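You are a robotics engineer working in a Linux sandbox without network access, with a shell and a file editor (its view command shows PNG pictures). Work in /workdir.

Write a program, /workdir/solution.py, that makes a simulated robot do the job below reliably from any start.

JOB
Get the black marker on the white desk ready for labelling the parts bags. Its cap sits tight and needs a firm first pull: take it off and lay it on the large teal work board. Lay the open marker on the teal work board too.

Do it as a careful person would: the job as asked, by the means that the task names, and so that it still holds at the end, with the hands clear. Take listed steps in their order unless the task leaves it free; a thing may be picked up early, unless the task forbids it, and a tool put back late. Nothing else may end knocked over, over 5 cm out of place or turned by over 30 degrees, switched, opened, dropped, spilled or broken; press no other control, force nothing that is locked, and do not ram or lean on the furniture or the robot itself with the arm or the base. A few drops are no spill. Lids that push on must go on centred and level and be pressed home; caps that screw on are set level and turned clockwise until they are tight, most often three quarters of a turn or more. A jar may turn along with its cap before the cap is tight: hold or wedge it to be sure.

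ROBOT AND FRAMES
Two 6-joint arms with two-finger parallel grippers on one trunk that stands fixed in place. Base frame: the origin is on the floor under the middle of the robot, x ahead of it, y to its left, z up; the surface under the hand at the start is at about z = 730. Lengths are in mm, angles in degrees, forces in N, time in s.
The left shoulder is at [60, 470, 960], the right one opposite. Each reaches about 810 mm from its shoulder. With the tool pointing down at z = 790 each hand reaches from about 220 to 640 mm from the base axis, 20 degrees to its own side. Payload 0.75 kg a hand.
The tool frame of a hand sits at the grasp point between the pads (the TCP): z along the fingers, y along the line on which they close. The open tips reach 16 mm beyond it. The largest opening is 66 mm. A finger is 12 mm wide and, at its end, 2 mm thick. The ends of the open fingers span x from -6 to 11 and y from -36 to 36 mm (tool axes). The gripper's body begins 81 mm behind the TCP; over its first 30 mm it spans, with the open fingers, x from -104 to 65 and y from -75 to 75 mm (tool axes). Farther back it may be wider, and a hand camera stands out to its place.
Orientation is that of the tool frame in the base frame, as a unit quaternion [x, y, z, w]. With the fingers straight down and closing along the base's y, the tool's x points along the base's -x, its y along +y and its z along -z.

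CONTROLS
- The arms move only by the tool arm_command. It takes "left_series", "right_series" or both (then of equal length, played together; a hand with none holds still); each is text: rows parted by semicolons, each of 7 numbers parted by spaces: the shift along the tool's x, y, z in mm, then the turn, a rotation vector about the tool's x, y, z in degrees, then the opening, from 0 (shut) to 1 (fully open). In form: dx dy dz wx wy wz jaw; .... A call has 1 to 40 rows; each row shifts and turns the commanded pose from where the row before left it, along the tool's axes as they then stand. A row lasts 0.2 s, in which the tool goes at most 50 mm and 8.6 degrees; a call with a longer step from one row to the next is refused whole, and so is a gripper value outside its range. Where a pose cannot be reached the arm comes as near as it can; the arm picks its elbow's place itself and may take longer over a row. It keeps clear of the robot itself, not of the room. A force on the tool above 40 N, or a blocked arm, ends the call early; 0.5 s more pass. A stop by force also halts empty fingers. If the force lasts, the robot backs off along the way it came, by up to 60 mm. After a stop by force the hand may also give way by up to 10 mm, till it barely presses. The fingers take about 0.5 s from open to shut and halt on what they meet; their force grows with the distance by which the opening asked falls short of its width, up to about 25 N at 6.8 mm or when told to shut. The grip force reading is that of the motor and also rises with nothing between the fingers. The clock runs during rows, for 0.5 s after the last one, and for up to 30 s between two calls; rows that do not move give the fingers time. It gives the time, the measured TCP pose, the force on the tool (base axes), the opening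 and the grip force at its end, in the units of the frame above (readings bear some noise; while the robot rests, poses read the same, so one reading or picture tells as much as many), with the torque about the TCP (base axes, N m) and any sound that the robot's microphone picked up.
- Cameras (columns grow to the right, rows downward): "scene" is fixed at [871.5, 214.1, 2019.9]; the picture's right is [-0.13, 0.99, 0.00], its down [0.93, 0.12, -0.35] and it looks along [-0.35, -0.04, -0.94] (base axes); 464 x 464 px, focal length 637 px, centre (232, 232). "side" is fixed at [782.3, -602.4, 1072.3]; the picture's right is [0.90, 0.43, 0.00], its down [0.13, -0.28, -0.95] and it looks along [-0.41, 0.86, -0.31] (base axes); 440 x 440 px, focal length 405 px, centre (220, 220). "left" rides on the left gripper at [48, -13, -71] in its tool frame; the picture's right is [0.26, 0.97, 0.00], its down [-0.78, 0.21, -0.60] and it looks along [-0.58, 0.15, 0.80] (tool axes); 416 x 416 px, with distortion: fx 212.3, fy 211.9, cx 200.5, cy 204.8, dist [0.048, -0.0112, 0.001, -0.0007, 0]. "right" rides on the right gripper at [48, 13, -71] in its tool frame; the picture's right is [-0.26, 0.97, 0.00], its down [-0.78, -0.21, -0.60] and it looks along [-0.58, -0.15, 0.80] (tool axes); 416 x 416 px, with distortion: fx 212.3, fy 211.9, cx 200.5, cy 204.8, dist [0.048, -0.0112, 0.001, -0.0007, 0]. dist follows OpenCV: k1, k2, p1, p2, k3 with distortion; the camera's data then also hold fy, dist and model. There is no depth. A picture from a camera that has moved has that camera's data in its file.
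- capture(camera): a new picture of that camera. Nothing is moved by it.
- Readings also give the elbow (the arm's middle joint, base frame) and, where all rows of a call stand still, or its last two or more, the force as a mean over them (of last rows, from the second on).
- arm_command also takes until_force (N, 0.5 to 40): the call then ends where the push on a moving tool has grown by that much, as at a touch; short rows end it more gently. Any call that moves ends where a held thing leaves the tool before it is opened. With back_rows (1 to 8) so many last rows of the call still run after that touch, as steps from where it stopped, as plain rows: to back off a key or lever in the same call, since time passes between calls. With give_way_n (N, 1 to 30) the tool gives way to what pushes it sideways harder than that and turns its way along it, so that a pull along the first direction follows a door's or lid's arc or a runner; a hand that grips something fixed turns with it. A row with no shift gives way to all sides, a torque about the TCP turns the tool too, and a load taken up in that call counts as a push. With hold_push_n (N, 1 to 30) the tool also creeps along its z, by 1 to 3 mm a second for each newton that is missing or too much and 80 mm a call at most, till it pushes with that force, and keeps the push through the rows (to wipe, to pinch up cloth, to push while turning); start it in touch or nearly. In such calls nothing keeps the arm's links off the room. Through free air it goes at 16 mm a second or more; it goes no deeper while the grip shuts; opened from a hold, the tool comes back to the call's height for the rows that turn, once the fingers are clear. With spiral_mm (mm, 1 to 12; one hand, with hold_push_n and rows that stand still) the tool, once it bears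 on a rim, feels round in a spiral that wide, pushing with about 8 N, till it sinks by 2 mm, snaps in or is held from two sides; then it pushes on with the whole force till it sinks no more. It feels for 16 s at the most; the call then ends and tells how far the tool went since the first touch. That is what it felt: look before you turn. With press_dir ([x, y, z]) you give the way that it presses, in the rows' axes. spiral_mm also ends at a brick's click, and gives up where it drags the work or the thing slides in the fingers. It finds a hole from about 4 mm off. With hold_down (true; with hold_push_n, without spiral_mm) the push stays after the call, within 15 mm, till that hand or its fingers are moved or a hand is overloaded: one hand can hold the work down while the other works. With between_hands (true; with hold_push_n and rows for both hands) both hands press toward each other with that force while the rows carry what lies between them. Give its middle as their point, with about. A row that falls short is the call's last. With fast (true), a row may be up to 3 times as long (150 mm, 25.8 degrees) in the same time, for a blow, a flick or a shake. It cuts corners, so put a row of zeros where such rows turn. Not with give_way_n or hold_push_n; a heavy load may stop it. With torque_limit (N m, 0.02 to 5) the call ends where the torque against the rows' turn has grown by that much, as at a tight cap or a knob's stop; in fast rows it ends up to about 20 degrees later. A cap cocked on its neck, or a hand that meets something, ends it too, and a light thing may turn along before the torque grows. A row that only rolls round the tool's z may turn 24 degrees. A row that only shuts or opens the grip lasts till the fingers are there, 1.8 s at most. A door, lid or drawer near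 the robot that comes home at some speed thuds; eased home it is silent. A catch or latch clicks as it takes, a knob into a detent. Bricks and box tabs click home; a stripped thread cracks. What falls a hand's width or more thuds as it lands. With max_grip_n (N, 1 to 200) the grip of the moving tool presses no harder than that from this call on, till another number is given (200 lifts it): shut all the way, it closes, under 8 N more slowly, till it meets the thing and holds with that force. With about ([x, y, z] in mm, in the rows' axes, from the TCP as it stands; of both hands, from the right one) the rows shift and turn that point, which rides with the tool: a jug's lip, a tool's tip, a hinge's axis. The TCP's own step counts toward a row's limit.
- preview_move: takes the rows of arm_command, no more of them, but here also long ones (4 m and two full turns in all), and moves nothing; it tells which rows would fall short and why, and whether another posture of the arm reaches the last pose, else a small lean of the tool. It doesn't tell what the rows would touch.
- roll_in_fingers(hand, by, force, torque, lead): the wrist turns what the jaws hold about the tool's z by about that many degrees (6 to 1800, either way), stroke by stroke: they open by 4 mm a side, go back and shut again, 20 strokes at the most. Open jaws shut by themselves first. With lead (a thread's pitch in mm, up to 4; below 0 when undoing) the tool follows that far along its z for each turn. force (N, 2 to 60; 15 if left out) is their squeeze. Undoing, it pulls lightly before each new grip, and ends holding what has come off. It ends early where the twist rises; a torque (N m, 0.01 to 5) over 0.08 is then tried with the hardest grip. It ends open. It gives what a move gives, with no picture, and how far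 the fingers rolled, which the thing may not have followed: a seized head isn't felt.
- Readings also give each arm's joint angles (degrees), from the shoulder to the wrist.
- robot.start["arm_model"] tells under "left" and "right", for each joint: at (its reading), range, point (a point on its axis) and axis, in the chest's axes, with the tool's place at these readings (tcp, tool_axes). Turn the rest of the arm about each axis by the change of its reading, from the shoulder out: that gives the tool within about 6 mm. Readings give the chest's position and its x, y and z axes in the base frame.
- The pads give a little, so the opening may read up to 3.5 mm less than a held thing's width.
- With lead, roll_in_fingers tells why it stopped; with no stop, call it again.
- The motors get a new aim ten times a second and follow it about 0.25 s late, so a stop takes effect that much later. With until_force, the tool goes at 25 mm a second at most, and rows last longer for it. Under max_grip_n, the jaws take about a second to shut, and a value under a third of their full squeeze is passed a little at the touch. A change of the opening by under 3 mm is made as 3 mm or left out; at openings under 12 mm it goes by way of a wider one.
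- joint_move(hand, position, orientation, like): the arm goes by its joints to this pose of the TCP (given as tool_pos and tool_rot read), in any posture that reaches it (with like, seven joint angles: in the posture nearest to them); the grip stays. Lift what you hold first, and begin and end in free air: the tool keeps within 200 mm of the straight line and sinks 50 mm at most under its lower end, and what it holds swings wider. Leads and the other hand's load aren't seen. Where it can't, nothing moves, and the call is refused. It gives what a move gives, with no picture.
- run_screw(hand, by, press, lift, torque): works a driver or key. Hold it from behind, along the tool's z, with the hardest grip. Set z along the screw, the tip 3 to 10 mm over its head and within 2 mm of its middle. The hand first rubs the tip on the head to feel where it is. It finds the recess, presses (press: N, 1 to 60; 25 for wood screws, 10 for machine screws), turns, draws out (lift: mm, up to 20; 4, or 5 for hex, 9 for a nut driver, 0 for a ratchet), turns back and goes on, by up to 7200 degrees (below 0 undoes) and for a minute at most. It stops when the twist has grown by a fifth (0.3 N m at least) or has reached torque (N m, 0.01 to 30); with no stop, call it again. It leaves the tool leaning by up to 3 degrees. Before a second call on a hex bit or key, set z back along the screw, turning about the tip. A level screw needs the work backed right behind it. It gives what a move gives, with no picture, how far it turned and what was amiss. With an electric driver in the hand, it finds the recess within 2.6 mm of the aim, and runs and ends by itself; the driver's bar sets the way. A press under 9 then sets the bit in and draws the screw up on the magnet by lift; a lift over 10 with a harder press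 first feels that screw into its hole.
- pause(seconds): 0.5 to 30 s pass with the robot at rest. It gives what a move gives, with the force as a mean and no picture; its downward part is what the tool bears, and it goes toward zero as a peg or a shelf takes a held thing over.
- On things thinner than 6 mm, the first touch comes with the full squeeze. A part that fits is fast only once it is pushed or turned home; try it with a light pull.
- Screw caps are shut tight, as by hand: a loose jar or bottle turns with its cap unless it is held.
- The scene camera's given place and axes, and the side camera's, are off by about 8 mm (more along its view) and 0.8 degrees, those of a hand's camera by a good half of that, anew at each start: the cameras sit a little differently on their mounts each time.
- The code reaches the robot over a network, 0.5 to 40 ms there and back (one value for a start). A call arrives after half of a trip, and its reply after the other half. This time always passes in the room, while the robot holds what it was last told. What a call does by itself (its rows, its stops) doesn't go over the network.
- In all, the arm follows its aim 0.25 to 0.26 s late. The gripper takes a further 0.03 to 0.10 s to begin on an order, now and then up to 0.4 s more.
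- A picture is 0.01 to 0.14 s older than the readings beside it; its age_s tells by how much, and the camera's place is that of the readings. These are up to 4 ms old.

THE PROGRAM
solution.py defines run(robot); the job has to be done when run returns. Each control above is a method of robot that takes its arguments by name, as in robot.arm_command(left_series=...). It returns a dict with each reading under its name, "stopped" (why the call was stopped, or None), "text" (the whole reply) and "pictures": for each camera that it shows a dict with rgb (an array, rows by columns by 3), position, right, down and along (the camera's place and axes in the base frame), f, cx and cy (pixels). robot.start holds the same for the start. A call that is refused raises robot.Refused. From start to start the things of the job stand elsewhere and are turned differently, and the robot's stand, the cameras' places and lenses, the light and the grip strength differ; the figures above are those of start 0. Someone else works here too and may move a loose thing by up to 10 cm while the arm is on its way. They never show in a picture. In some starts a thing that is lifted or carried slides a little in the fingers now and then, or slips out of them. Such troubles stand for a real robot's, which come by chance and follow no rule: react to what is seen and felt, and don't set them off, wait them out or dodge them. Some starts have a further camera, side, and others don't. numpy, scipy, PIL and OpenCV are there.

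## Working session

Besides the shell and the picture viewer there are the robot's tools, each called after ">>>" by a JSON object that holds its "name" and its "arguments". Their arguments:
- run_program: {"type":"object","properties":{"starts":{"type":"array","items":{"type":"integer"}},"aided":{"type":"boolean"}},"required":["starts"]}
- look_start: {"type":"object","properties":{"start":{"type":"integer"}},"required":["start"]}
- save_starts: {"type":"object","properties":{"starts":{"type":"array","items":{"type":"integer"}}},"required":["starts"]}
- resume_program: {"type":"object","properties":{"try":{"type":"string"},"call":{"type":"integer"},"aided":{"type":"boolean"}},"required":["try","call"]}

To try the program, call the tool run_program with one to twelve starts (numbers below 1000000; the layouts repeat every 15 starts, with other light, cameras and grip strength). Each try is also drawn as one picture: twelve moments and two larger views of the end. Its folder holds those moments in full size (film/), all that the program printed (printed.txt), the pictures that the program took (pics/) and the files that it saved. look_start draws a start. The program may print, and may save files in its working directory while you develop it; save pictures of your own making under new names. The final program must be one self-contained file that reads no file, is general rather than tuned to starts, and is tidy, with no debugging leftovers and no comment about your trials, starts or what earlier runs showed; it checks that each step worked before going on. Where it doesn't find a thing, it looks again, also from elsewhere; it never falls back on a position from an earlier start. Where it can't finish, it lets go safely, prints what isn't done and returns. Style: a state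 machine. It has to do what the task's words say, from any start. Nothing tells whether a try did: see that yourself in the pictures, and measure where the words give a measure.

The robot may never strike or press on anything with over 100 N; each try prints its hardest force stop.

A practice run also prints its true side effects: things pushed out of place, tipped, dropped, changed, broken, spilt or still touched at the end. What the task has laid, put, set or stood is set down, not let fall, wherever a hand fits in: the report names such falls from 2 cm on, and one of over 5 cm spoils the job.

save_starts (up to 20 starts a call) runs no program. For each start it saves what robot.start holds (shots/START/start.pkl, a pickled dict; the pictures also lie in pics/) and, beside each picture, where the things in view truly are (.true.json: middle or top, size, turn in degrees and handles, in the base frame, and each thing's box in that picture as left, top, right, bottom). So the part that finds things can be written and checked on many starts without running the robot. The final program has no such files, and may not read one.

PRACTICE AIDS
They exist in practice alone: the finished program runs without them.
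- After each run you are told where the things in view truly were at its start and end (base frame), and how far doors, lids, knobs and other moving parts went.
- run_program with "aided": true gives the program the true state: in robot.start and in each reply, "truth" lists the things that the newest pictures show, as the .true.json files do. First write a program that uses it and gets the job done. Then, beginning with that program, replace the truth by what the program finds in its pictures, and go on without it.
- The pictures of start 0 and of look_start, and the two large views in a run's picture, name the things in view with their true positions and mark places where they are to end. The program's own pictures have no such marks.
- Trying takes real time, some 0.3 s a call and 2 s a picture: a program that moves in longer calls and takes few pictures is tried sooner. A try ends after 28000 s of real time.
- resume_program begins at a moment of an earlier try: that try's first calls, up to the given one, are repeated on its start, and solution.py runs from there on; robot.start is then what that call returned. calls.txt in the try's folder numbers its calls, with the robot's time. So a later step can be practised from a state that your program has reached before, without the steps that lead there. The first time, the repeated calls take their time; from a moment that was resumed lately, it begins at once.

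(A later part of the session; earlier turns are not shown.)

```bash
cd /workdir; cat runs/004_start6/trace.txt | cut -c1-170 | sed -n 40,200p
```

```text
    # 31 capture left log 31
    > camera_offset (array([-0.8, -2.5,  2. ]), 0.7484634946441312) (0.2s)
    > aim [c=[385.1  28. ] h=-95.2 L=130.0 w=9.3 ew=[10.6 20.5] free=(True, True) q=0.78] want=[389.6  77.8] miss=[-8.5  0.1] (0.2s)
    #32 l t=32.5 d=[ -7.3  -0.7 -62.3] toe=[393.3  72.5 790.1] h=-95.8 F=[ 4.1 -0.2  4.6] w=66.0 g=0.0 
    #33 l t=33.4 d=[ -3.7   5.4 -20.1] toe=[388.9  76.  769.7] h=-96.1 F=[ 2.5 -2.2  5.7] w=66.0 g=0.1 
    #34 l t=34.2 d=[0.7 1.9 0. ] toe=[388.9  78.  768.6] h=-96.0 F=[ 3.1 -3.1  5. ] w=66.0 g=0.0 
    # 35 capture left log 35
    > camera_offset (array([-1.8, -1. ,  5. ]), 0.9266684605254327) (0.2s)
    > aim [c=[379.4  26.1] h=-96.0 L=124.0 w=9.3 ew=[10.6 20.2] free=(True, False) q=0.81] want=[384.3  72.8] miss=[-4.6 -5.2] (0.2s)
    #36 l t=35.3 d=[ -4.7  -5.1 -12.6] toe=[384.3  76.9 755.2] h=-95.5 F=[-1.8  3.8  5.6] w=32.0 g=0.1 
    #37 l t=36.0 d=[ 0.  -4.1 -0. ] toe=[381.7  74.  753.1] h=-95.4 F=[-10.    9.1   5.7] w=32.0 g=0.0 
    #38 l t=36.8 d=[ 2.6 -1.2  0. ] toe=[384.7  72.2 753.5] h=-95.7 F=[-10.8   9.    6.4] w=32.0 g=0.1 
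    #39 l t=37.5 d=[-0.2  0.4 -4. ] toe=[383.9  72.5 749.4] h=-95.5 F=[-8.6  6.8  6.8] w=32.0 g=0.0 
    #40 l t=38.2 d=[ 0.2  0.1 -4. ] toe=[383.9  72.6 746. ] h=-95.4 F=[-8.5  7.   6.6] w=32.0 g=0.0 
    #41 l t=38.9 d=[ 0.3  0.1 -4. ] toe=[383.9  72.6 740.7] h=-95.4 F=[-8.5  7.9  7.4] w=32.0 g=0.1 
    #42 l t=39.7 d=[ 0.2  0.1 -2. ] toe=[383.9  72.4 739.3] h=-95.6 F=[-8.5  6.3  6.9] w=32.0 g=0.1 
    #43 l t=40.4 d=[ 0.2  0.2 -2. ] toe=[383.7  72.4 737.3] h=-95.6 F=[-6.4  7.5  7.1] w=32.0 g=0.1 
    #44 l t=41.1 d=[ 0.4  0.2 -2. ] toe=[383.5  72.6 735.3] h=-95.6 F=[-7.5  7.3  6.9] w=32.0 g=0.1 
    #45 l t=41.8 d=[ 0.5  0.1 -2. ] toe=[383.5  72.7 733.3] h=-95.7 F=[-9.6  8.   6.8] w=32.0 g=0.0 
    #46 l t=42.6 d=[ 0.5  0.1 -2. ] toe=[383.5  72.4 731.4] h=-95.7 F=[-9.2  8.2  7. ] w=32.0 g=0.1 
    #47 l t=43.3 d=[ 0.5  0.3 -2. ] toe=[384.3  72.5 729.3] h=-95.6 F=[-9.9  5.7  7.1] w=32.0 g=0.0 
    #48 l t=44.0 d=[ 0.   0.2 -2. ] toe=[384.6  72.6 727.5] h=-95.5 F=[-8.2  6.1  7.7] w=32.0 g=0.1 
    #49 l t=44.7 d=[-0.2  0.1 -2. ] toe=[385.5  72.3 725.6] h=-95.5 F=[-9.8  7.5  6.9] w=32.0 g=0.0 
    #50 l t=45.5 d=[-0.7  0.3 -2. ] toe=[385.7  72.1 724. ] h=-95.6 F=[-7.   6.   7.5] w=32.0 g=0.0 
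    #51 l t=46.2 d=[-0.9  0.4 -2. ] toe=[386.2  71.3 724. ] h=-95.8 F=[-4.2  3.3  7.7] w=32.0 g=0.3 
    #52 l t=46.9 d=[ 0. -0. -2.] toe=[386.5  71.1 724. ] h=-95.8 F=[-8.6  9.5 11.9] w=32.3 g=0.9 
    #53 l t=47.6 d=[0.  0.  3.1] toe=[386.6  71.1 724. ] h=-95.8 F=[-2.5  3.2  8.6] w=32.4 g=1.5 
    # 54 capture left log 54
    > aim [c=[380.4  39.5] h=-96.1 L=93.0 w=10.0 ew=[11.5  8.9] free=(True, False) q=0.96] want=[383.7  70.8] miss=[-2.9 -0.3] (0.1s)
    #55 l t=48.8 d=[0. 0. 0.] toe=[386.2  70.6 724.1] h=-95.9 F=[ 1.8 -0.4  5.3] w=10.1 g=32.6 
PULL
    #56 l t=49.5 d=[0. 0. 4.] toe=[386.1  70.5 724.1] h=-95.8 F=[ 3.1 -3.5  1.1] w=10.1 g=32.0 
    #56 r t=49.5 d=[0. 0. 4.] toe=[392.  -19.4 731.3] h=86.7 F=[ 0.7  2.6 -0.1] w=8.4 g=32.0 
    #57 l t=50.3 d=[ 0. -0.  4.] toe=[385.1  70.4 724. ] h=-95.6 F=[  9.9 -10.6  -5.8] w=10.1 g=31.9 
    #57 r t=50.3 d=[0. 0. 4.] toe=[391.3 -19.5 731.4] h=86.5 F=[ 1.9  4.8 -3.1] w=8.4 g=31.8 
    #58 l t=51.1 d=[ 0. -0.  4.] toe=[382.7  70.7 724.1] h=-95.2 F=[  9.7 -12.  -10.1] w=10.1 g=32.2 
    #58 r t=51.1 d=[0. 0. 4.] toe=[389.6 -19.6 731.5] h=86.9 F=[10.4 12.1 -7. ] w=8.5 g=32.1 
    #59 l t=51.8 d=[ 0. -0.  4.] toe=[379.6  71.5 724.6] h=-95.1 F=[  9.8 -14.2 -12.2] w=10.1 g=32.2 
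    #59 r t=51.8 d=[0. 0. 4.] toe=[386.9 -19.1 732.2] h=87.1 F=[ 10.5  15.6 -11.3] w=8.4 g=32.4 
    #60 l t=52.5 d=[0. 0. 4.] toe=[379.5  71.2 727.5] h=-95.1 F=[  9.4 -13.5 -10.9] w=10.1 g=31.8 
    #60 r t=52.5 d=[0. 0. 4.] toe=[386.5 -19.3 734.9] h=87.0 F=[  9.6  16.1 -11.3] w=8.4 g=32.0 
    #61 l t=53.3 d=[ 0.  -0.   6.6] toe=[379.5  71.3 734.4] h=-95.1 F=[ 10.  -13.3 -11.7] w=10.1 g=32.2 
    #61 r t=53.3 d=[ 0.  -0.   6.4] toe=[386.2 -19.4 742.2] h=87.1 F=[ 10.7  16.1 -11.4] w=8.4 g=32.0 
    #62 l t=54.3 d=[0.3 6.  0. ] toe=[378.9  76.7 733.8] h=-94.9 F=[  9.1 -12.3 -10.9] w=10.1 g=31.9  heard: pop
    #62 r t=54.3 d=[-0.3 -6.   0. ] toe=[385.  -25.6 741.2] h=86.7 F=[10.6 14.1 -9.7] w=8.4 g=31.7  heard: pop
    #63 l t=55.2 d=[0.3 6.  0.1] toe=[383.2  87.5 733.2] h=-94.7 F=[ 10.5  -9.3 -10. ] w=10.1 g=32.3 
    #63 r t=55.2 d=[-0.3 -6.   0.1] toe=[384.3 -36.4 736.3] h=86.9 F=[ 12.   11.9 -12. ] w=8.4 g=32.2 
    #64 l t=56.1 d=[ 0.3  6.  -0. ] toe=[383.3  93.3 732.5] h=-94.8 F=[  9.   -9.5 -10.7] w=10.1 g=32.1 
    #64 r t=56.1 d=[-0.3 -6.  -0. ] toe=[383.9 -42.  736.1] h=86.9 F=[ 11.8  12.4 -11.2] w=8.4 g=32.2 
    #65 l t=57.1 d=[0.3 6.  0. ] toe=[383.2  99.1 732.3] h=-94.7 F=[ 11.5  -8.9 -11. ] w=10.1 g=32.1 
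    #65 r t=57.1 d=[-0.3 -6.  -0. ] toe=[383.9 -47.5 736.4] h=86.8 F=[ 11.6  11.8 -11.4] w=8.4 g=32.0 
    #66 l t=58.0 d=[ 0.3  6.  -0. ] toe=[384.7 105.  733. ] h=-94.7 F=[10.5 -9.  -9.9] w=10.1 g=31.6 
    #66 r t=58.0 d=[-0.3 -6.   0. ] toe=[383.4 -53.3 736. ] h=86.8 F=[ 12.1  12.1 -11.5] w=8.4 g=31.5 
LAY_CAP
    > offset ('right', array([ 22., -24.])) (0.1s)
    > best_spot ('right', 35.0, Spot(toe=array([496.,  22.]), heading=51.794456519929994, merit=36.27896928323425)) (0.1s)
    > offset ('left', array([10., -0.])) (0.1s)
    > best_spot ('left', 35.0, Spot(toe=array([580., 190.]), heading=-94.74474333548818, merit=35.30217426786041)) (0.1s)
    #67 l t=59.3 d=[-0.  0. 19.] toe=[385.5 104.8 752.7] h=-94.9 F=[ 10.1  -8.1 -10.7] w=10.1 g=31.8 
    #68 l t=60.2 d=[20.3  8.5 -0.5] toe=[404.3 113.8 760.9] h=-95.2 F=[-8.8  5.  -0.8] w=10.1 g=32.4 
    #69 l t=61.1 d=[20.4  8.4 -8.8] toe=[426.3 120.6 758.9] h=-95.2 F=[-12.7   5.3   4.7] w=10.1 g=31.8 
    #70 l t=62.0 d=[20.3  8.5 -6.8] toe=[446.8 128.5 751.8] h=-95.6 F=[-13.4   5.8   5.1] w=10.1 g=32.0 
    #71 l t=63.0 d=[20.2  8.7  0.2] toe=[465.4 136.5 751.8] h=-95.4 F=[-14.4   6.5   5.1] w=10.1 g=31.5 
    #72 l t=63.9 d=[20.2  8.7  0.2] toe=[486.2 145.6 752.4] h=-95.3 F=[-15.1   4.8   6. ] w=10.1 g=32.1 
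    #73 l t=64.8 d=[20.2  8.6 -0.4] toe=[506.3 153.9 750.9] h=-95.3 F=[-17.1   6.3   4.9] w=10.1 g=32.0 
    #74 l t=65.7 d=[20.2  8.7  1.2] toe=[527.2 162.9 751.3] h=-95.4 F=[-17.    5.6   5.4] w=10.1 g=32.1 
    #75 l t=66.7 d=[20.1  8.8  0.7] toe=[547.4 172.2 751.8] h=-94.9 F=[-19.5   6.8   5. ] w=10.1 g=31.8 
    #76 l t=67.6 d=[20.3  8.5  0.2] toe=[566.8 179.9 751.3] h=-94.9 F=[-20.9   4.7   5.6] w=10.1 g=31.9 
    #77 l t=68.5 d=[20.1  8.8  0.7] toe=[587.1 189.4 751.8] h=-94.6 F=[-23.8   6.4   5.3] w=10.1 g=32.2 
    # 78 capture left log 78
    > offset ('left', array([10.,  2.])) (0.1s)
    #79 l t=69.3 d=[-0.  0. -4.] toe=[587.5 189.4 748.4] h=-94.8 F=[-23.8   5.5   5.4] w=10.1 g=32.2 
    #80 l t=70.1 d=[-0.2 -0.  -2. ] toe=[587.9 189.4 746.2] h=-94.6 F=[-15.1   4.1   6. ] w=10.1 g=32.0 
    #81 l t=70.8 d=[-0.5 -0.  -2. ] toe=[588.1 189.4 746.1] h=-94.6 F=[-11.4   3.2   6.3] w=10.1 g=32.3 
    #82 l t=71.5 d=[-0.  0. -2.] toe=[587.5 189.6 742.8] h=-94.5 F=[-13.9   3.5   5.6] w=10.1 g=31.9 
    #83 l t=72.2 d=[-0.2 -0.2 -2. ] toe=[588.6 189.7 741.7] h=-94.5 F=[ 7.4 -2.7  2.5] w=10.1 g=31.4 
    #84 l t=73.0 d=[-0.9 -0.2 -2. ] toe=[589.5 189.6 741.3] h=-94.5 F=[0.3 0.2 4.6] w=10.1 g=31.7 
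    #85 l t=73.7 d=[ 0. -0. -2.] toe=[589.7 189.4 740.7] h=-94.5 F=[ 4.9 -0.5  4.2] w=10.1 g=31.8 
    #86 l t=74.4 d=[-0. -0. -2.] toe=[588.9 189.7 736.9] h=-94.3 F=[-3.7  1.3  5.1] w=10.1 g=31.6 
    #87 l t=75.2 d=[-1.1 -0.2 -2. ] toe=[589.4 189.5 736.6] h=-94.5 F=[ 6.8 -1.   5.1] w=10.1 g=32.3 
    #88 l t=76.0 d=[ 0. -0. -2.] toe=[589.  189.5 734.4] h=-94.5 F=[ 3.5 -1.4  4.5] w=10.1 g=31.9 
    #89 l t=76.7 d=[-1.1 -0.  -2. ] toe=[588.9 189.5 734.1] h=-94.4 F=[ 8.6 -1.   6.2] w=10.1 g=31.8 
    #90 l t=77.4 d=[-0. -0. -2.] toe=[589.  189.3 734.2] h=-94.4 F=[1.6 1.3 8.2] w=10.1 g=31.8 
    #91 l t=78.1 d=[-0.  -0.   2.7] toe=[589.  189.2 734.2] h=-94.4 F=[5.7 0.1 5.7] w=10.1 g=32.3 
    #92 l t=79.3 d=[0. 0. 0.] toe=[588.8 189.2 733.7] h=-94.3 F=[7.2 0.  5.6] w=17.2 g=0.1 
    #93 l t=80.2 d=[0. 0. 0.] toe=[589.3 189.2 733.8] h=-94.2 F=[11.8 -1.8  4.5] w=24.8 g=0.1 
    #94 l t=81.1 d=[0. 0. 0.] toe=[589.6 189.2 734. ] h=-94.1 F=[ 6.8 -1.1  4.7] w=31.4 g=0.2 
    #95 l t=82.2 d=[ 0.8 -0.3 26. ] toe=[581.4 191.7 733.8] h=-93.3 F=[23.8 -6.5 -8.9] w=31.9 g=0.1 
    #96 l t=83.4 d=[ 0.1 -0.1 26.2] toe=[581.  191.3 759.4] h=-93.2 F=[23.4 -7.1 -8.4] w=31.8 g=0.0 
    #97 l t=84.3 d=[-0.   0.  12.6] toe=[580.9 191.1 771.9] h=-93.2 F=[23.3 -7.2 -7.6] w=31.8 g=0.0 
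    #98 l t=85.4 d=[ 0.7 -0.4 68.1] toe=[577.6 192.1 837.1] h=-92.8 F=[ 1.  -0.4 -8. ] w=65.8 g=0.0 
    # 99 capture left log 99
    > find_thing cap [c=[586.  196.6] h=87.2 L=30.0 w=13.7 ew=[13.7 13.9] free=(True, True) q=1.00] share=1.00 (0.1s)
    > offset ('left', array([14.,  2.])) (0.1s)
    #100 l t=86.4 d=[ 0.  -0.   2.9] toe=[577.1 192.2 839.4] h=-92.7 F=[-0.3  0.  -7.6] w=65.8 g=0.1 
    #101 l t=89.1 d=[-251.8   56.9   31.2] toe=[335.4 267.9 888.4] h=-90.3 F=[11.9 -6.  -1. ] w=65.8 g=0.0 
LAY_MARKER
    > offset ('right', array([ 22., -24.])) (0.1s)
    > best_spot ('right', 35.0, Spot(toe=array([496.,  22.]), heading=51.777433392909956, merit=36.31260360259501)) (0.1s)
    #102 r t=90.2 d=[ 0.   0.1 17.4] toe=[384.9 -54.5 753.2] h=86.8 F=[  8.3   8.3 -10.2] w=8.4 g=32.0 
    #103 r t=90.9 d=[-0.  -0.   6.1] toe=[385.9 -53.8 760.4] h=86.8 F=[ 10.7  10.6 -10.9] w=8.4 g=32.2 
    #104 r t=91.9 d=[20.2  6.9 -0.9] toe=[403.8 -46.9 770.9] h=81.9 F=[-6.9 -7.9  2. ] w=8.4 g=32.1 
    #105 r t=93.0 d=[ 20.3   7.  -11.3] toe=[427.3 -38.6 766.4] h=76.6 F=[-10.  -11.3   6.6] w=8.4 g=32.4 
    #106 r t=93.9 d=[20.2  7.  -7.2] toe=[448.3 -30.5 759.2] h=70.6 F=[-10.3 -12.1   8. ] w=8.4 g=32.2 
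    #107 r t=94.8 d=[20.2  7.3  0.1] toe=[468.  -22.2 758.9] h=65.4 F=[-10.7 -11.8   7.5] w=8.4 g=31.1 
    #108 r t=95.8 d=[20.3  7.1  0.7] toe=[489.3 -14.2 760. ] h=59.9 F=[-13.6 -13.2   4.4] w=8.4 g=32.4 
    #109 r t=96.7 d=[20.2  7.6 -0.9] toe=[510.2  -5.8 758.8] h=54.3 F=[-15.6 -15.8   4.9] w=8.4 g=32.2 
    #110 r t=97.4 d=[7.7 3.6 0.6] toe=[518.   -1.8 759.7] h=51.3 F=[-15.9 -16.5   5. ] w=8.4 g=31.7 
    # 111 capture right log 111
    > offset ('right', array([22., -2.])) (0.1s)
    > offset ('right', array([22., -2.])) (0.1s)
    > best_spot ('right', 35.0, Spot(toe=array([496.,  22.]), heading=51.250429418317616, merit=41.347137743511404)) (0.1s)
    #112 r t=98.6 d=[ 0.  21.8 -0.4] toe=[518.2  19.9 758.2] h=51.3 F=[-16.3 -19.1   5.2] w=8.4 g=31.8 
    # 113 capture right log 113
    > offset ('right', array([24., -0.])) (0.1s)
    #114 r t=99.5 d=[-0. -0. -4.] toe=[517.3  20.3 753.1] h=51.3 F=[-16.5 -17.7   6.8] w=8.4 g=32.4 
    #115 r t=100.2 d=[ 0.5 -0.2 -2. ] toe=[517.5  20.6 752.1] h=51.4 F=[-13.  -14.    5.6] w=8.4 g=31.9 
    #116 r t=100.9 d=[ 0.4 -0.4 -2. ] toe=[517.4  20.2 749.1] h=51.3 F=[-16.  -16.4   6.9] w=8.4 g=32.1 
    #117 r t=101.7 d=[ 0.5 -0.2 -2. ] toe=[517.3  20.4 747.3] h=51.3 F=[-16.2 -16.    7.8] w=8.4 g=31.9 
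    #118 r t=102.4 d=[ 0.5 -0.3 -2. ] toe=[517.9  21.  746.2] h=51.4 F=[-16.3 -16.1   7. ] w=8.4 g=32.2 
    #119 r t=103.1 d=[ 0.2 -0.6 -2. ] toe=[518.9  21.3 746.2] h=51.4 F=[-8.8 -7.5  5.7] w=8.4 g=31.4 
    #120 r t=103.8 d=[ 0. -0. -2.] toe=[519.4  21.6 745.9] h=51.4 F=[ -9.8 -10.1   7.4] w=8.4 g=31.5 
    #121 r t=104.6 d=[-0.  0. -2.] toe=[519.7  21.9 745.8] h=51.4 F=[-15.5 -15.5  10.1] w=8.4 g=32.0 
    #122 r t=105.3 d=[ 0.  0. -2.] toe=[520.4  22.7 745.9] h=51.3 F=[-15.4 -15.3  11.7] w=8.4 g=31.9 
    #123 r t=106.0 d=[-0.  -0.   7.6] toe=[520.4  22.7 745.8] h=51.3 F=[-2.1 -0.8  2.8] w=8.4 g=32.4 
    #124 r t=107.1 d=[0. 0. 0.] toe=[521.8  21.5 745.8] h=51.2 F=[2.5 3.4 2.1] w=16.4 g=0.1 
    #125 r t=108.7 d=[0. 0. 0.] toe=[522.3  21.2 746. ] h=51.0 F=[-3.4 -3.9  1.6] w=24.2 g=0.0 
    #126 r t=110.4 d=[0. 0. 0.] toe=[521.9  21.7 746.1] h=50.8 F=[ 1.8  3.1 -0.3] w=32.3 g=0.2 
    #127 r t=111.5 d=[ 0.5  0.9 26. ] toe=[516.7  16.4 746.1] h=51.5 F=[ 18.5  18.9 -10.6] w=32.3 g=0.0 
    #128 r t=112.7 d=[ 0.   0.  25.9] toe=[516.4  15.8 770.8] h=51.6 F=[ 17.3  18.4 -10. ] w=32.3 g=0.0 
    #129 r t=113.4 d=[ 0. -0.  4.] toe=[516.2  15.6 774.6] h=51.6 F=[17.  16.8 -9. ] w=32.3 g=0.1 
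    #130 r t=114.5 d=[ 0.5  0.6 65.4] toe=[514.   13.5 834.7] h=51.5 F=[-0.2 -1.4 -8.3] w=66.0 g=0.1 
    # 131 capture right log 131
    > find_thing marker [c=[542.8  53.1] h=50.0 L=130.5 w=12.1 ew=[12.1  7.5] free=(True, True) q=0.96] share=1.00 (0.1s)
SURVEY
    #132 r t=115.4 d=[0.  0.  5.3] toe=[513.9  13.3 839.5] h=51.6 F=[ 1.4  1.7 -9.4] w=66.0 g=0.3 
    #133 r t=118.5 d=[ -65.4 -295.    72.7] toe=[ 335.1 -265.   890.3] h=89.9 F=[12.6  7.3 -3.6] w=66.0 g=0.0 
    # 134 capture scene log 134
    > find_thing marker [c=[512.9  48.5] h=51.0 L=123.0 w=9.5 ew=[9.5 6.2] free=(True, True) q=0.95] share=1.00 (0.7s)
    > find_thing cap [c=[565.4 196.4] h=87.7 L=29.0 w=12.2 ew=[12.5 12.6] free=(True, True) q=0.97] share=1.00 (0.2s)
Done: the cap and the open marker lie on the work board.
```

View /workdir/runs/004_start6/film.png

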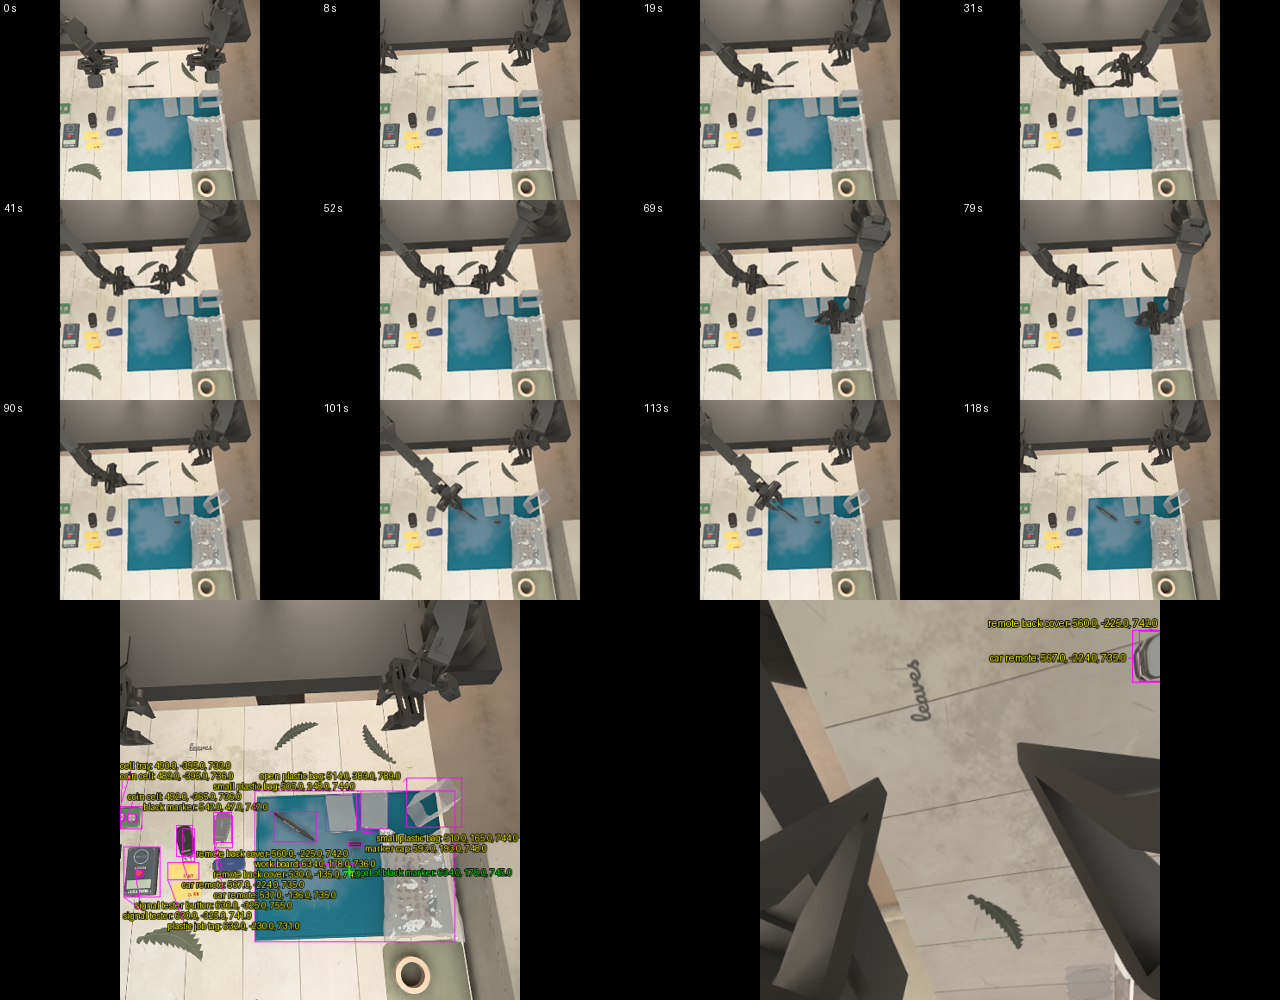

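```bash
cd /workdir; ls; ls runs dev src; cat build.sh; wc -l src/*; cat src/a_head.py src/b_vision.py
```

```text
__pycache__
build.sh
dev
pics
runs
shots
solution.py
src
start0
summ.py
dev:
base.py
e1.py
e2.py
hooks.py
kin.py
kt.py
mont.py
tip.py
tipfit.py
top.py
vt.py

runs:
002_start6
003_start6
004_start6

src:
a_head.py
b_vision.py
c_motion.py
d_plan.py
e_job.py
#!/bin/sh
# build.sh [dev [scenario.py]]
cd /workdir; cat src/[a-e]_*.py > solution.py
[ -n "$1" ] && cat dev/hooks.py $2 >> solution.py
python3 -m py_compile solution.py
   52 src/a_head.py
  238 src/b_vision.py
  279 src/c_motion.py
  212 src/d_plan.py
  268 src/e_job.py
 1049 total
"""Uncap the black marker, then lay the cap and the open marker on the teal work board.

One hand pins the barrel and the other the cap, both leaning apart so that each hand camera looks
straight down at its fingertips. The arms are soft and their readings are off by millimetres, so
hands are steered by their own cameras and heights are found by touch. The job is a state machine
(class Job); whatever fails leads back to setting things down and looking again.

Lengths are in mm and angles in degrees. A heading is a level direction, 0 ahead and 90 to the left.
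"""
from dataclasses import dataclass, replace
from enum import Enum, auto

import cv2
import numpy as np
from scipy.spatial.transform import Rotation

UP = np.array([0.0, 0.0, 1.0])

# The things of the job
DESK_Z = 730.0
BOARD_THICKNESS = 12.0
AXIS_HEIGHT = 5.5           # of a lying marker or cap
LENGTH = {"capped marker": 137.0, "marker": 128.0, "cap": 30.0}

# The gripper, in its tool frame. The toe is the fingertips' lowest corner when the hand leans.
TOE = np.array([-1.0, 0.0, 16.0])
TIP_WIDTH = 9.6
TIP_THICKNESS = 2.9
FINGER_LOWER_EDGE = np.array([-0.185, 0.0, -1.0])
FINGER_OUTER_EDGE = np.array([0.218, 0.384, -1.0])
MAX_OPENING = 66.0


def unit(heading):
    return np.array([np.cos(np.radians(heading)), np.sin(np.radians(heading))])


def heading_of(vector):
    return float(np.degrees(np.arctan2(vector[1], vector[0])))


def wrap(angle):
    return (angle + 180.0) % 360.0 - 180.0


def ramp(value, low, high):
    return np.clip((value - low) / (high - low), 0.0, 1.0)


def disc(diameter):
    size = int(diameter) | 1
    return cv2.getStructuringElement(cv2.MORPH_ELLIPSE, (size, size))


# ---------------------------------------------------------------------------------- seeing

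def tealness(colour):
    """How much bluer than red a white-balanced colour is: desk 0, bags 0.1, board over 0.24."""
    return (colour[..., 2] - colour[..., 0]) / (colour[..., 2] + colour[..., 0] + 0.05)


class Grid:
    """Level points about a centre; the first index runs along a heading, the second to its left."""

    def __init__(self, centre, half_length, half_width, step, heading=0.0):
        self.centre, self.step = np.asarray(centre, float), step
        self.axes = np.array([unit(heading), unit(heading + 90)])
        self.along = np.arange(-round(half_length / step), round(half_length / step) + 1) * step
        self.across = np.arange(-round(half_width / step), round(half_width / step) + 1) * step
        local = np.stack(np.meshgrid(self.along, self.across, indexing="ij"), -1)
        self.xy = self.centre + local @ self.axes

    def read(self, image, xy):
        """The image's values at these places, with its border carried on outward."""
        local = (np.asarray(xy) - self.centre) @ self.axes.T
        index = np.rint((local - [self.along[0], self.across[0]]) / self.step).astype(int)
        index = np.clip(index, 0, np.array(image.shape[:2]) - 1)
        return image[index[..., 0], index[..., 1]]


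class View:
    """A picture with its camera model."""

    def __init__(self, picture):
        self.rgb = np.asarray(picture["rgb"], np.float32)
        self.origin = np.array(picture["position"], float)
        self.axes = np.column_stack([picture["right"], picture["down"], picture["along"]])
        self.focal = np.array([picture["f"], picture.get("fy", picture["f"])])
        self.middle = np.array([picture["cx"], picture["cy"]])
        self.dist = np.asarray(picture.get("dist", np.zeros(5)), float)
        self.clear = np.ones(self.rgb.shape[:2], np.float32)
        self.white = self._desk_colour()

    def _desk_colour(self):
        pixels = self.rgb[::4, ::4].reshape(-1, 3)
        pale = pixels[(tealness(pixels) < 0.08) & (pixels.min(1) > 100)]
        if len(pale) < 0.03 * len(pixels):
            return np.full(3, 230.0, np.float32)
        return np.median(pale[pale[:, 1] >= np.median(pale[:, 1])], 0)

    def project(self, points):
        ray = (points - self.origin) @ self.axes
        depth = np.maximum(ray[..., 2], 0.4 * np.hypot(ray[..., 0], ray[..., 1]) + 1e-6)
        x, y = ray[..., 0] / depth, ray[..., 1] / depth
        k1, k2, p1, p2, k3 = self.dist
        r2 = x * x + y * y
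        gain = 1 + r2 * (k1 + r2 * (k2 + r2 * k3))
        bent = np.stack([x * gain + 2 * p1 * x * y + p2 * (r2 + 2 * x * x),
                         y * gain + 2 * p2 * x * y + p1 * (r2 + 2 * y * y)], -1)
        return bent * self.focal + self.middle

    def sample(self, xy, z):
        """White-balanced colours at these places on the level z, and which of them are in sight."""
        pixel = self.project(np.dstack([xy, np.full(xy.shape[:2], z)])).astype(np.float32)
        colour = cv2.remap(self.rgb, pixel, None, cv2.INTER_LINEAR) / self.white
        return colour, cv2.remap(self.clear, pixel, None, cv2.INTER_LINEAR) > 0.99

    def shifted(self, xy, z, new_z):
        """Where the line of sight through a place on one level meets another level."""
        return self.origin[:2] + (xy - self.origin[:2]) * (new_z - self.origin[2]) / (z - self.origin[2])

    def hide(self, points):
        """Mark the outline of these points as blocking the view."""
        outline = cv2.convexHull(np.rint(self.project(points)).astype(np.int32))
        cv2.fillConvexPoly(self.clear, outline, 0.0)
        cv2.polylines(self.clear, [outline], True, 0.0, 7)


def finger_edges(side, opening, reach):
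    """The three outline edges of one finger as (start, end) in the tool frame."""
    toe = TOE + [0, side * opening / 2, 0]
    upper = toe + [TIP_WIDTH, 0, 0]
    outer = upper + [0, side * TIP_THICKNESS, 0]
    return np.array([(upper, toe), (toe, toe + reach * FINGER_LOWER_EDGE),
                     (outer, outer + reach * FINGER_OUTER_EDGE * [1, side, 1])])


def camera_offset(view, position, axes, opening):
    """How far a hand camera sits from its given place (tool axes), from its view of the fingers.

    Returns the offset and the quality of the fit, from 0 to 1."""
    shade = np.log(cv2.GaussianBlur(view.rgb, (0, 0), 1.2).max(2) + 10)
    slope = np.dstack([cv2.Sobel(shade, -1, 1, 0), cv2.Sobel(shade, -1, 0, 1)]) / 8
    points, normals = [], []
    for side in (-1, 1):
        edges = position + finger_edges(side, opening, 26.0) @ axes.T
        inside = view.project(edges).mean((0, 1))
        for start, end in edges:
            line = start + np.linspace(0.15, 0.85, 8)[:, None] * (end - start)
            first, last = view.project(line[[0, -1]])
            normal = unit(heading_of(last - first) + 90)
            points.extend(line)
            normals.extend([normal * np.sign((first - inside) @ normal)] * len(line))
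    best, quality = np.zeros(3), 0.0
    for span, step in ((14.0, 1.0), (1.0, 0.25)):
        ticks = np.arange(-span, span + step / 2, step)
        offsets = best + np.stack(np.meshgrid(ticks, ticks, ticks), -1).reshape(-1, 3)
        pixel = view.project(np.array(points) - (offsets @ axes.T)[:, None]).astype(np.float32)
        outward = (cv2.remap(slope, pixel, None, cv2.INTER_LINEAR) * np.array(normals)).sum(-1)
        fit = np.tanh(outward / 0.12).mean(1)
        best, quality = offsets[fit.argmax()], float(fit.max())
    return best, quality


@dataclass
class Rod:
    """A thin black thing lying level: the marker, with or without its cap, or the cap."""
    ends: np.ndarray        # two places
    free: tuple             # whether each end is seen to end there
    end_widths: tuple
    width: float
    quality: float

    @property
    def centre(self):
        return self.ends.mean(0)

    @property
    def length(self):
        return float(np.linalg.norm(self.ends[1] - self.ends[0]))

    @property
    def heading(self):
        return heading_of(self.ends[1] - self.ends[0])

    def flipped(self):
        return Rod(self.ends[::-1], self.free[::-1], self.end_widths[::-1], self.width, self.quality)

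    def facing(self, heading):
        return self if abs(wrap(self.heading - heading)) <= 90 else self.flipped()

    def distance(self, xy):
        way = unit(self.heading)
        along = np.clip((xy - self.ends[0]) @ way, 0, self.length)
        return np.linalg.norm(xy - self.ends[0] - along[..., None] * way, axis=-1)


def blackness(view, grid, z):
    """How far each grid point is covered by something thin and black, its brightness, and sight."""
    colour, seen = view.sample(grid.xy, z)
    kernel = np.ones((int(24 / grid.step) | 1,) * 2, np.uint8)

    def ground(image):
        spread = cv2.dilate(np.where(seen, image, 0).astype(np.float32), kernel)
        return cv2.erode(np.where(seen, spread, 9).astype(np.float32), kernel)

    smooth = cv2.GaussianBlur(colour, (0, 0), 1.0 / grid.step)
    bright, teal = colour.max(2), tealness(smooth)
    darker = ramp(1 - bright / (ground(smooth.max(2)) + 1e-3), 0.1, 0.6)
    teal_ground = ground(teal)
    on_board = ramp(teal_ground, 0.16, 0.24)
    greyer = ramp(1 - teal / np.maximum(teal_ground, 0.1), 0.15, 0.75)
    green = (smooth[..., 1] - smooth[..., [0, 2]].mean(2)) / (smooth[..., 1] + 0.1)
    on_desk = darker * (1 - ramp(green, 0.06, 0.12))
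    cover = on_board * np.maximum(greyer, darker * (1 - ramp(teal, 0.5, 0.7))) + (1 - on_board) * on_desk
    return (cover * seen).astype(np.float32), bright, seen


def trace_rod(view, z, seed, heading):
    """Follow a black stripe from a point on it to both of its ends."""
    rod = None
    for limit in (14.0, 40.0, 170.0, 170.0):
        grid = Grid(seed, limit + 10, 24, 0.5, heading)
        cover, bright, seen = blackness(view, grid, z)
        cover = cv2.blur(cover, (1, 3))
        band = abs(grid.across) <= 10
        inner, across = cover[:, band], grid.across[band]
        solid = (inner[:, abs(across) <= 4].max(1) > 0.5) & (abs(grid.along) <= limit)
        solid = cv2.morphologyEx(solid.astype(np.uint8)[:, None], cv2.MORPH_CLOSE, np.ones((5, 1)))[:, 0]
        middle = len(solid) // 2
        if not solid[middle]:
            return None
        first = middle - int(np.argmin(solid[middle::-1])) + 1
        last = middle + int(np.argmin(solid[middle:])) - 1
        span = slice(first, last + 1)
        filled = np.minimum(np.maximum.accumulate(inner[span], 1),
                            np.maximum.accumulate(inner[span, ::-1], 1)[:, ::-1])
        widths = filled.sum(1) * grid.step
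        centres = filled @ across / np.maximum(filled.sum(1), 1e-3)
        along = grid.along[span]
        clean = (filled[:, [0, -1]].max(1) < 0.35) & seen[span][:, abs(grid.across) <= 8].all(1) & (widths > 5)
        if clean.sum() * grid.step < 12:
            return None
        good = clean
        for _ in range(3):
            slope, offset = np.polyfit(along[good], centres[good], 1)
            miss = abs(centres - offset - slope * along)
            good = clean & (miss <= max(0.8, np.median(miss[clean])))
        ends = np.array([seed + np.array([a, offset + slope * a]) @ grid.axes for a in along[[0, -1]]])
        core = abs(grid.across) <= 3
        shade = np.median(bright[span][:, core])
        beyond = [slice(max(first - 14, 0), first - 4), slice(last + 5, last + 15)]
        free = tuple(bool(seen[part][:, core].all() and np.median(bright[part][:, core]) > 1.3 * shade)
                     for part in beyond)
        near_ends = [(gap > 3) & (gap < 22) for gap in (along - along[0], along[-1] - along)]
        quality = float(np.mean(clean & (miss < 1.6))) if shade < 0.5 else 0.0
        rod = Rod(ends, free, tuple(float(widths[part].mean()) for part in near_ends),
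                  float(np.median(widths[clean])), quality)
        seed, heading = rod.centre, rod.heading
    return rod


def find_rods(view, z, centre, radius):
    """All straight black rods of about a marker's width within a radius of a place."""
    grid = Grid(centre, radius + 20, radius + 20, 2.0)
    cover = blackness(view, Grid(centre, radius + 20, radius + 20, 1.0), z)[0]
    cover = cv2.resize(cover, grid.xy.shape[1::-1], interpolation=cv2.INTER_AREA)
    patch = Grid((0, 0), 20, 20, grid.step).xy
    headings = np.arange(0, 180, 7.5)
    scores = []
    for heading in headings:
        along, across = patch @ unit(heading), patch @ unit(heading + 90)
        core, left, right = (
            cv2.filter2D(cover, -1, (mask / mask.sum()).astype(np.float32))
            for mask in (ramp(abs(across - shift), 4, 2) * ramp(abs(along), 14, 12) for shift in (0, 12, -12)))
        scores.append(core - np.maximum(left, right))
    score, turn = np.max(scores, 0), np.argmax(scores, 0)
    score[np.linalg.norm(grid.xy - centre, axis=-1) > radius] = 0
    rods = []
    for _ in range(40):
        peak = np.unravel_index(score.argmax(), score.shape)
        if score[peak] < 0.45:
            break
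        score[np.linalg.norm(grid.xy - grid.xy[peak], axis=-1) < 14] = 0
        rod = trace_rod(view, z, grid.xy[peak], headings[turn[peak]])
        if rod and rod.quality > 0.55 and 7 < rod.width < 16:
            score[rod.distance(grid.xy) < 10] = 0
            if all(other.distance(rod.centre) > 6 for other in rods):
                rods.append(rod)
    return rods
```

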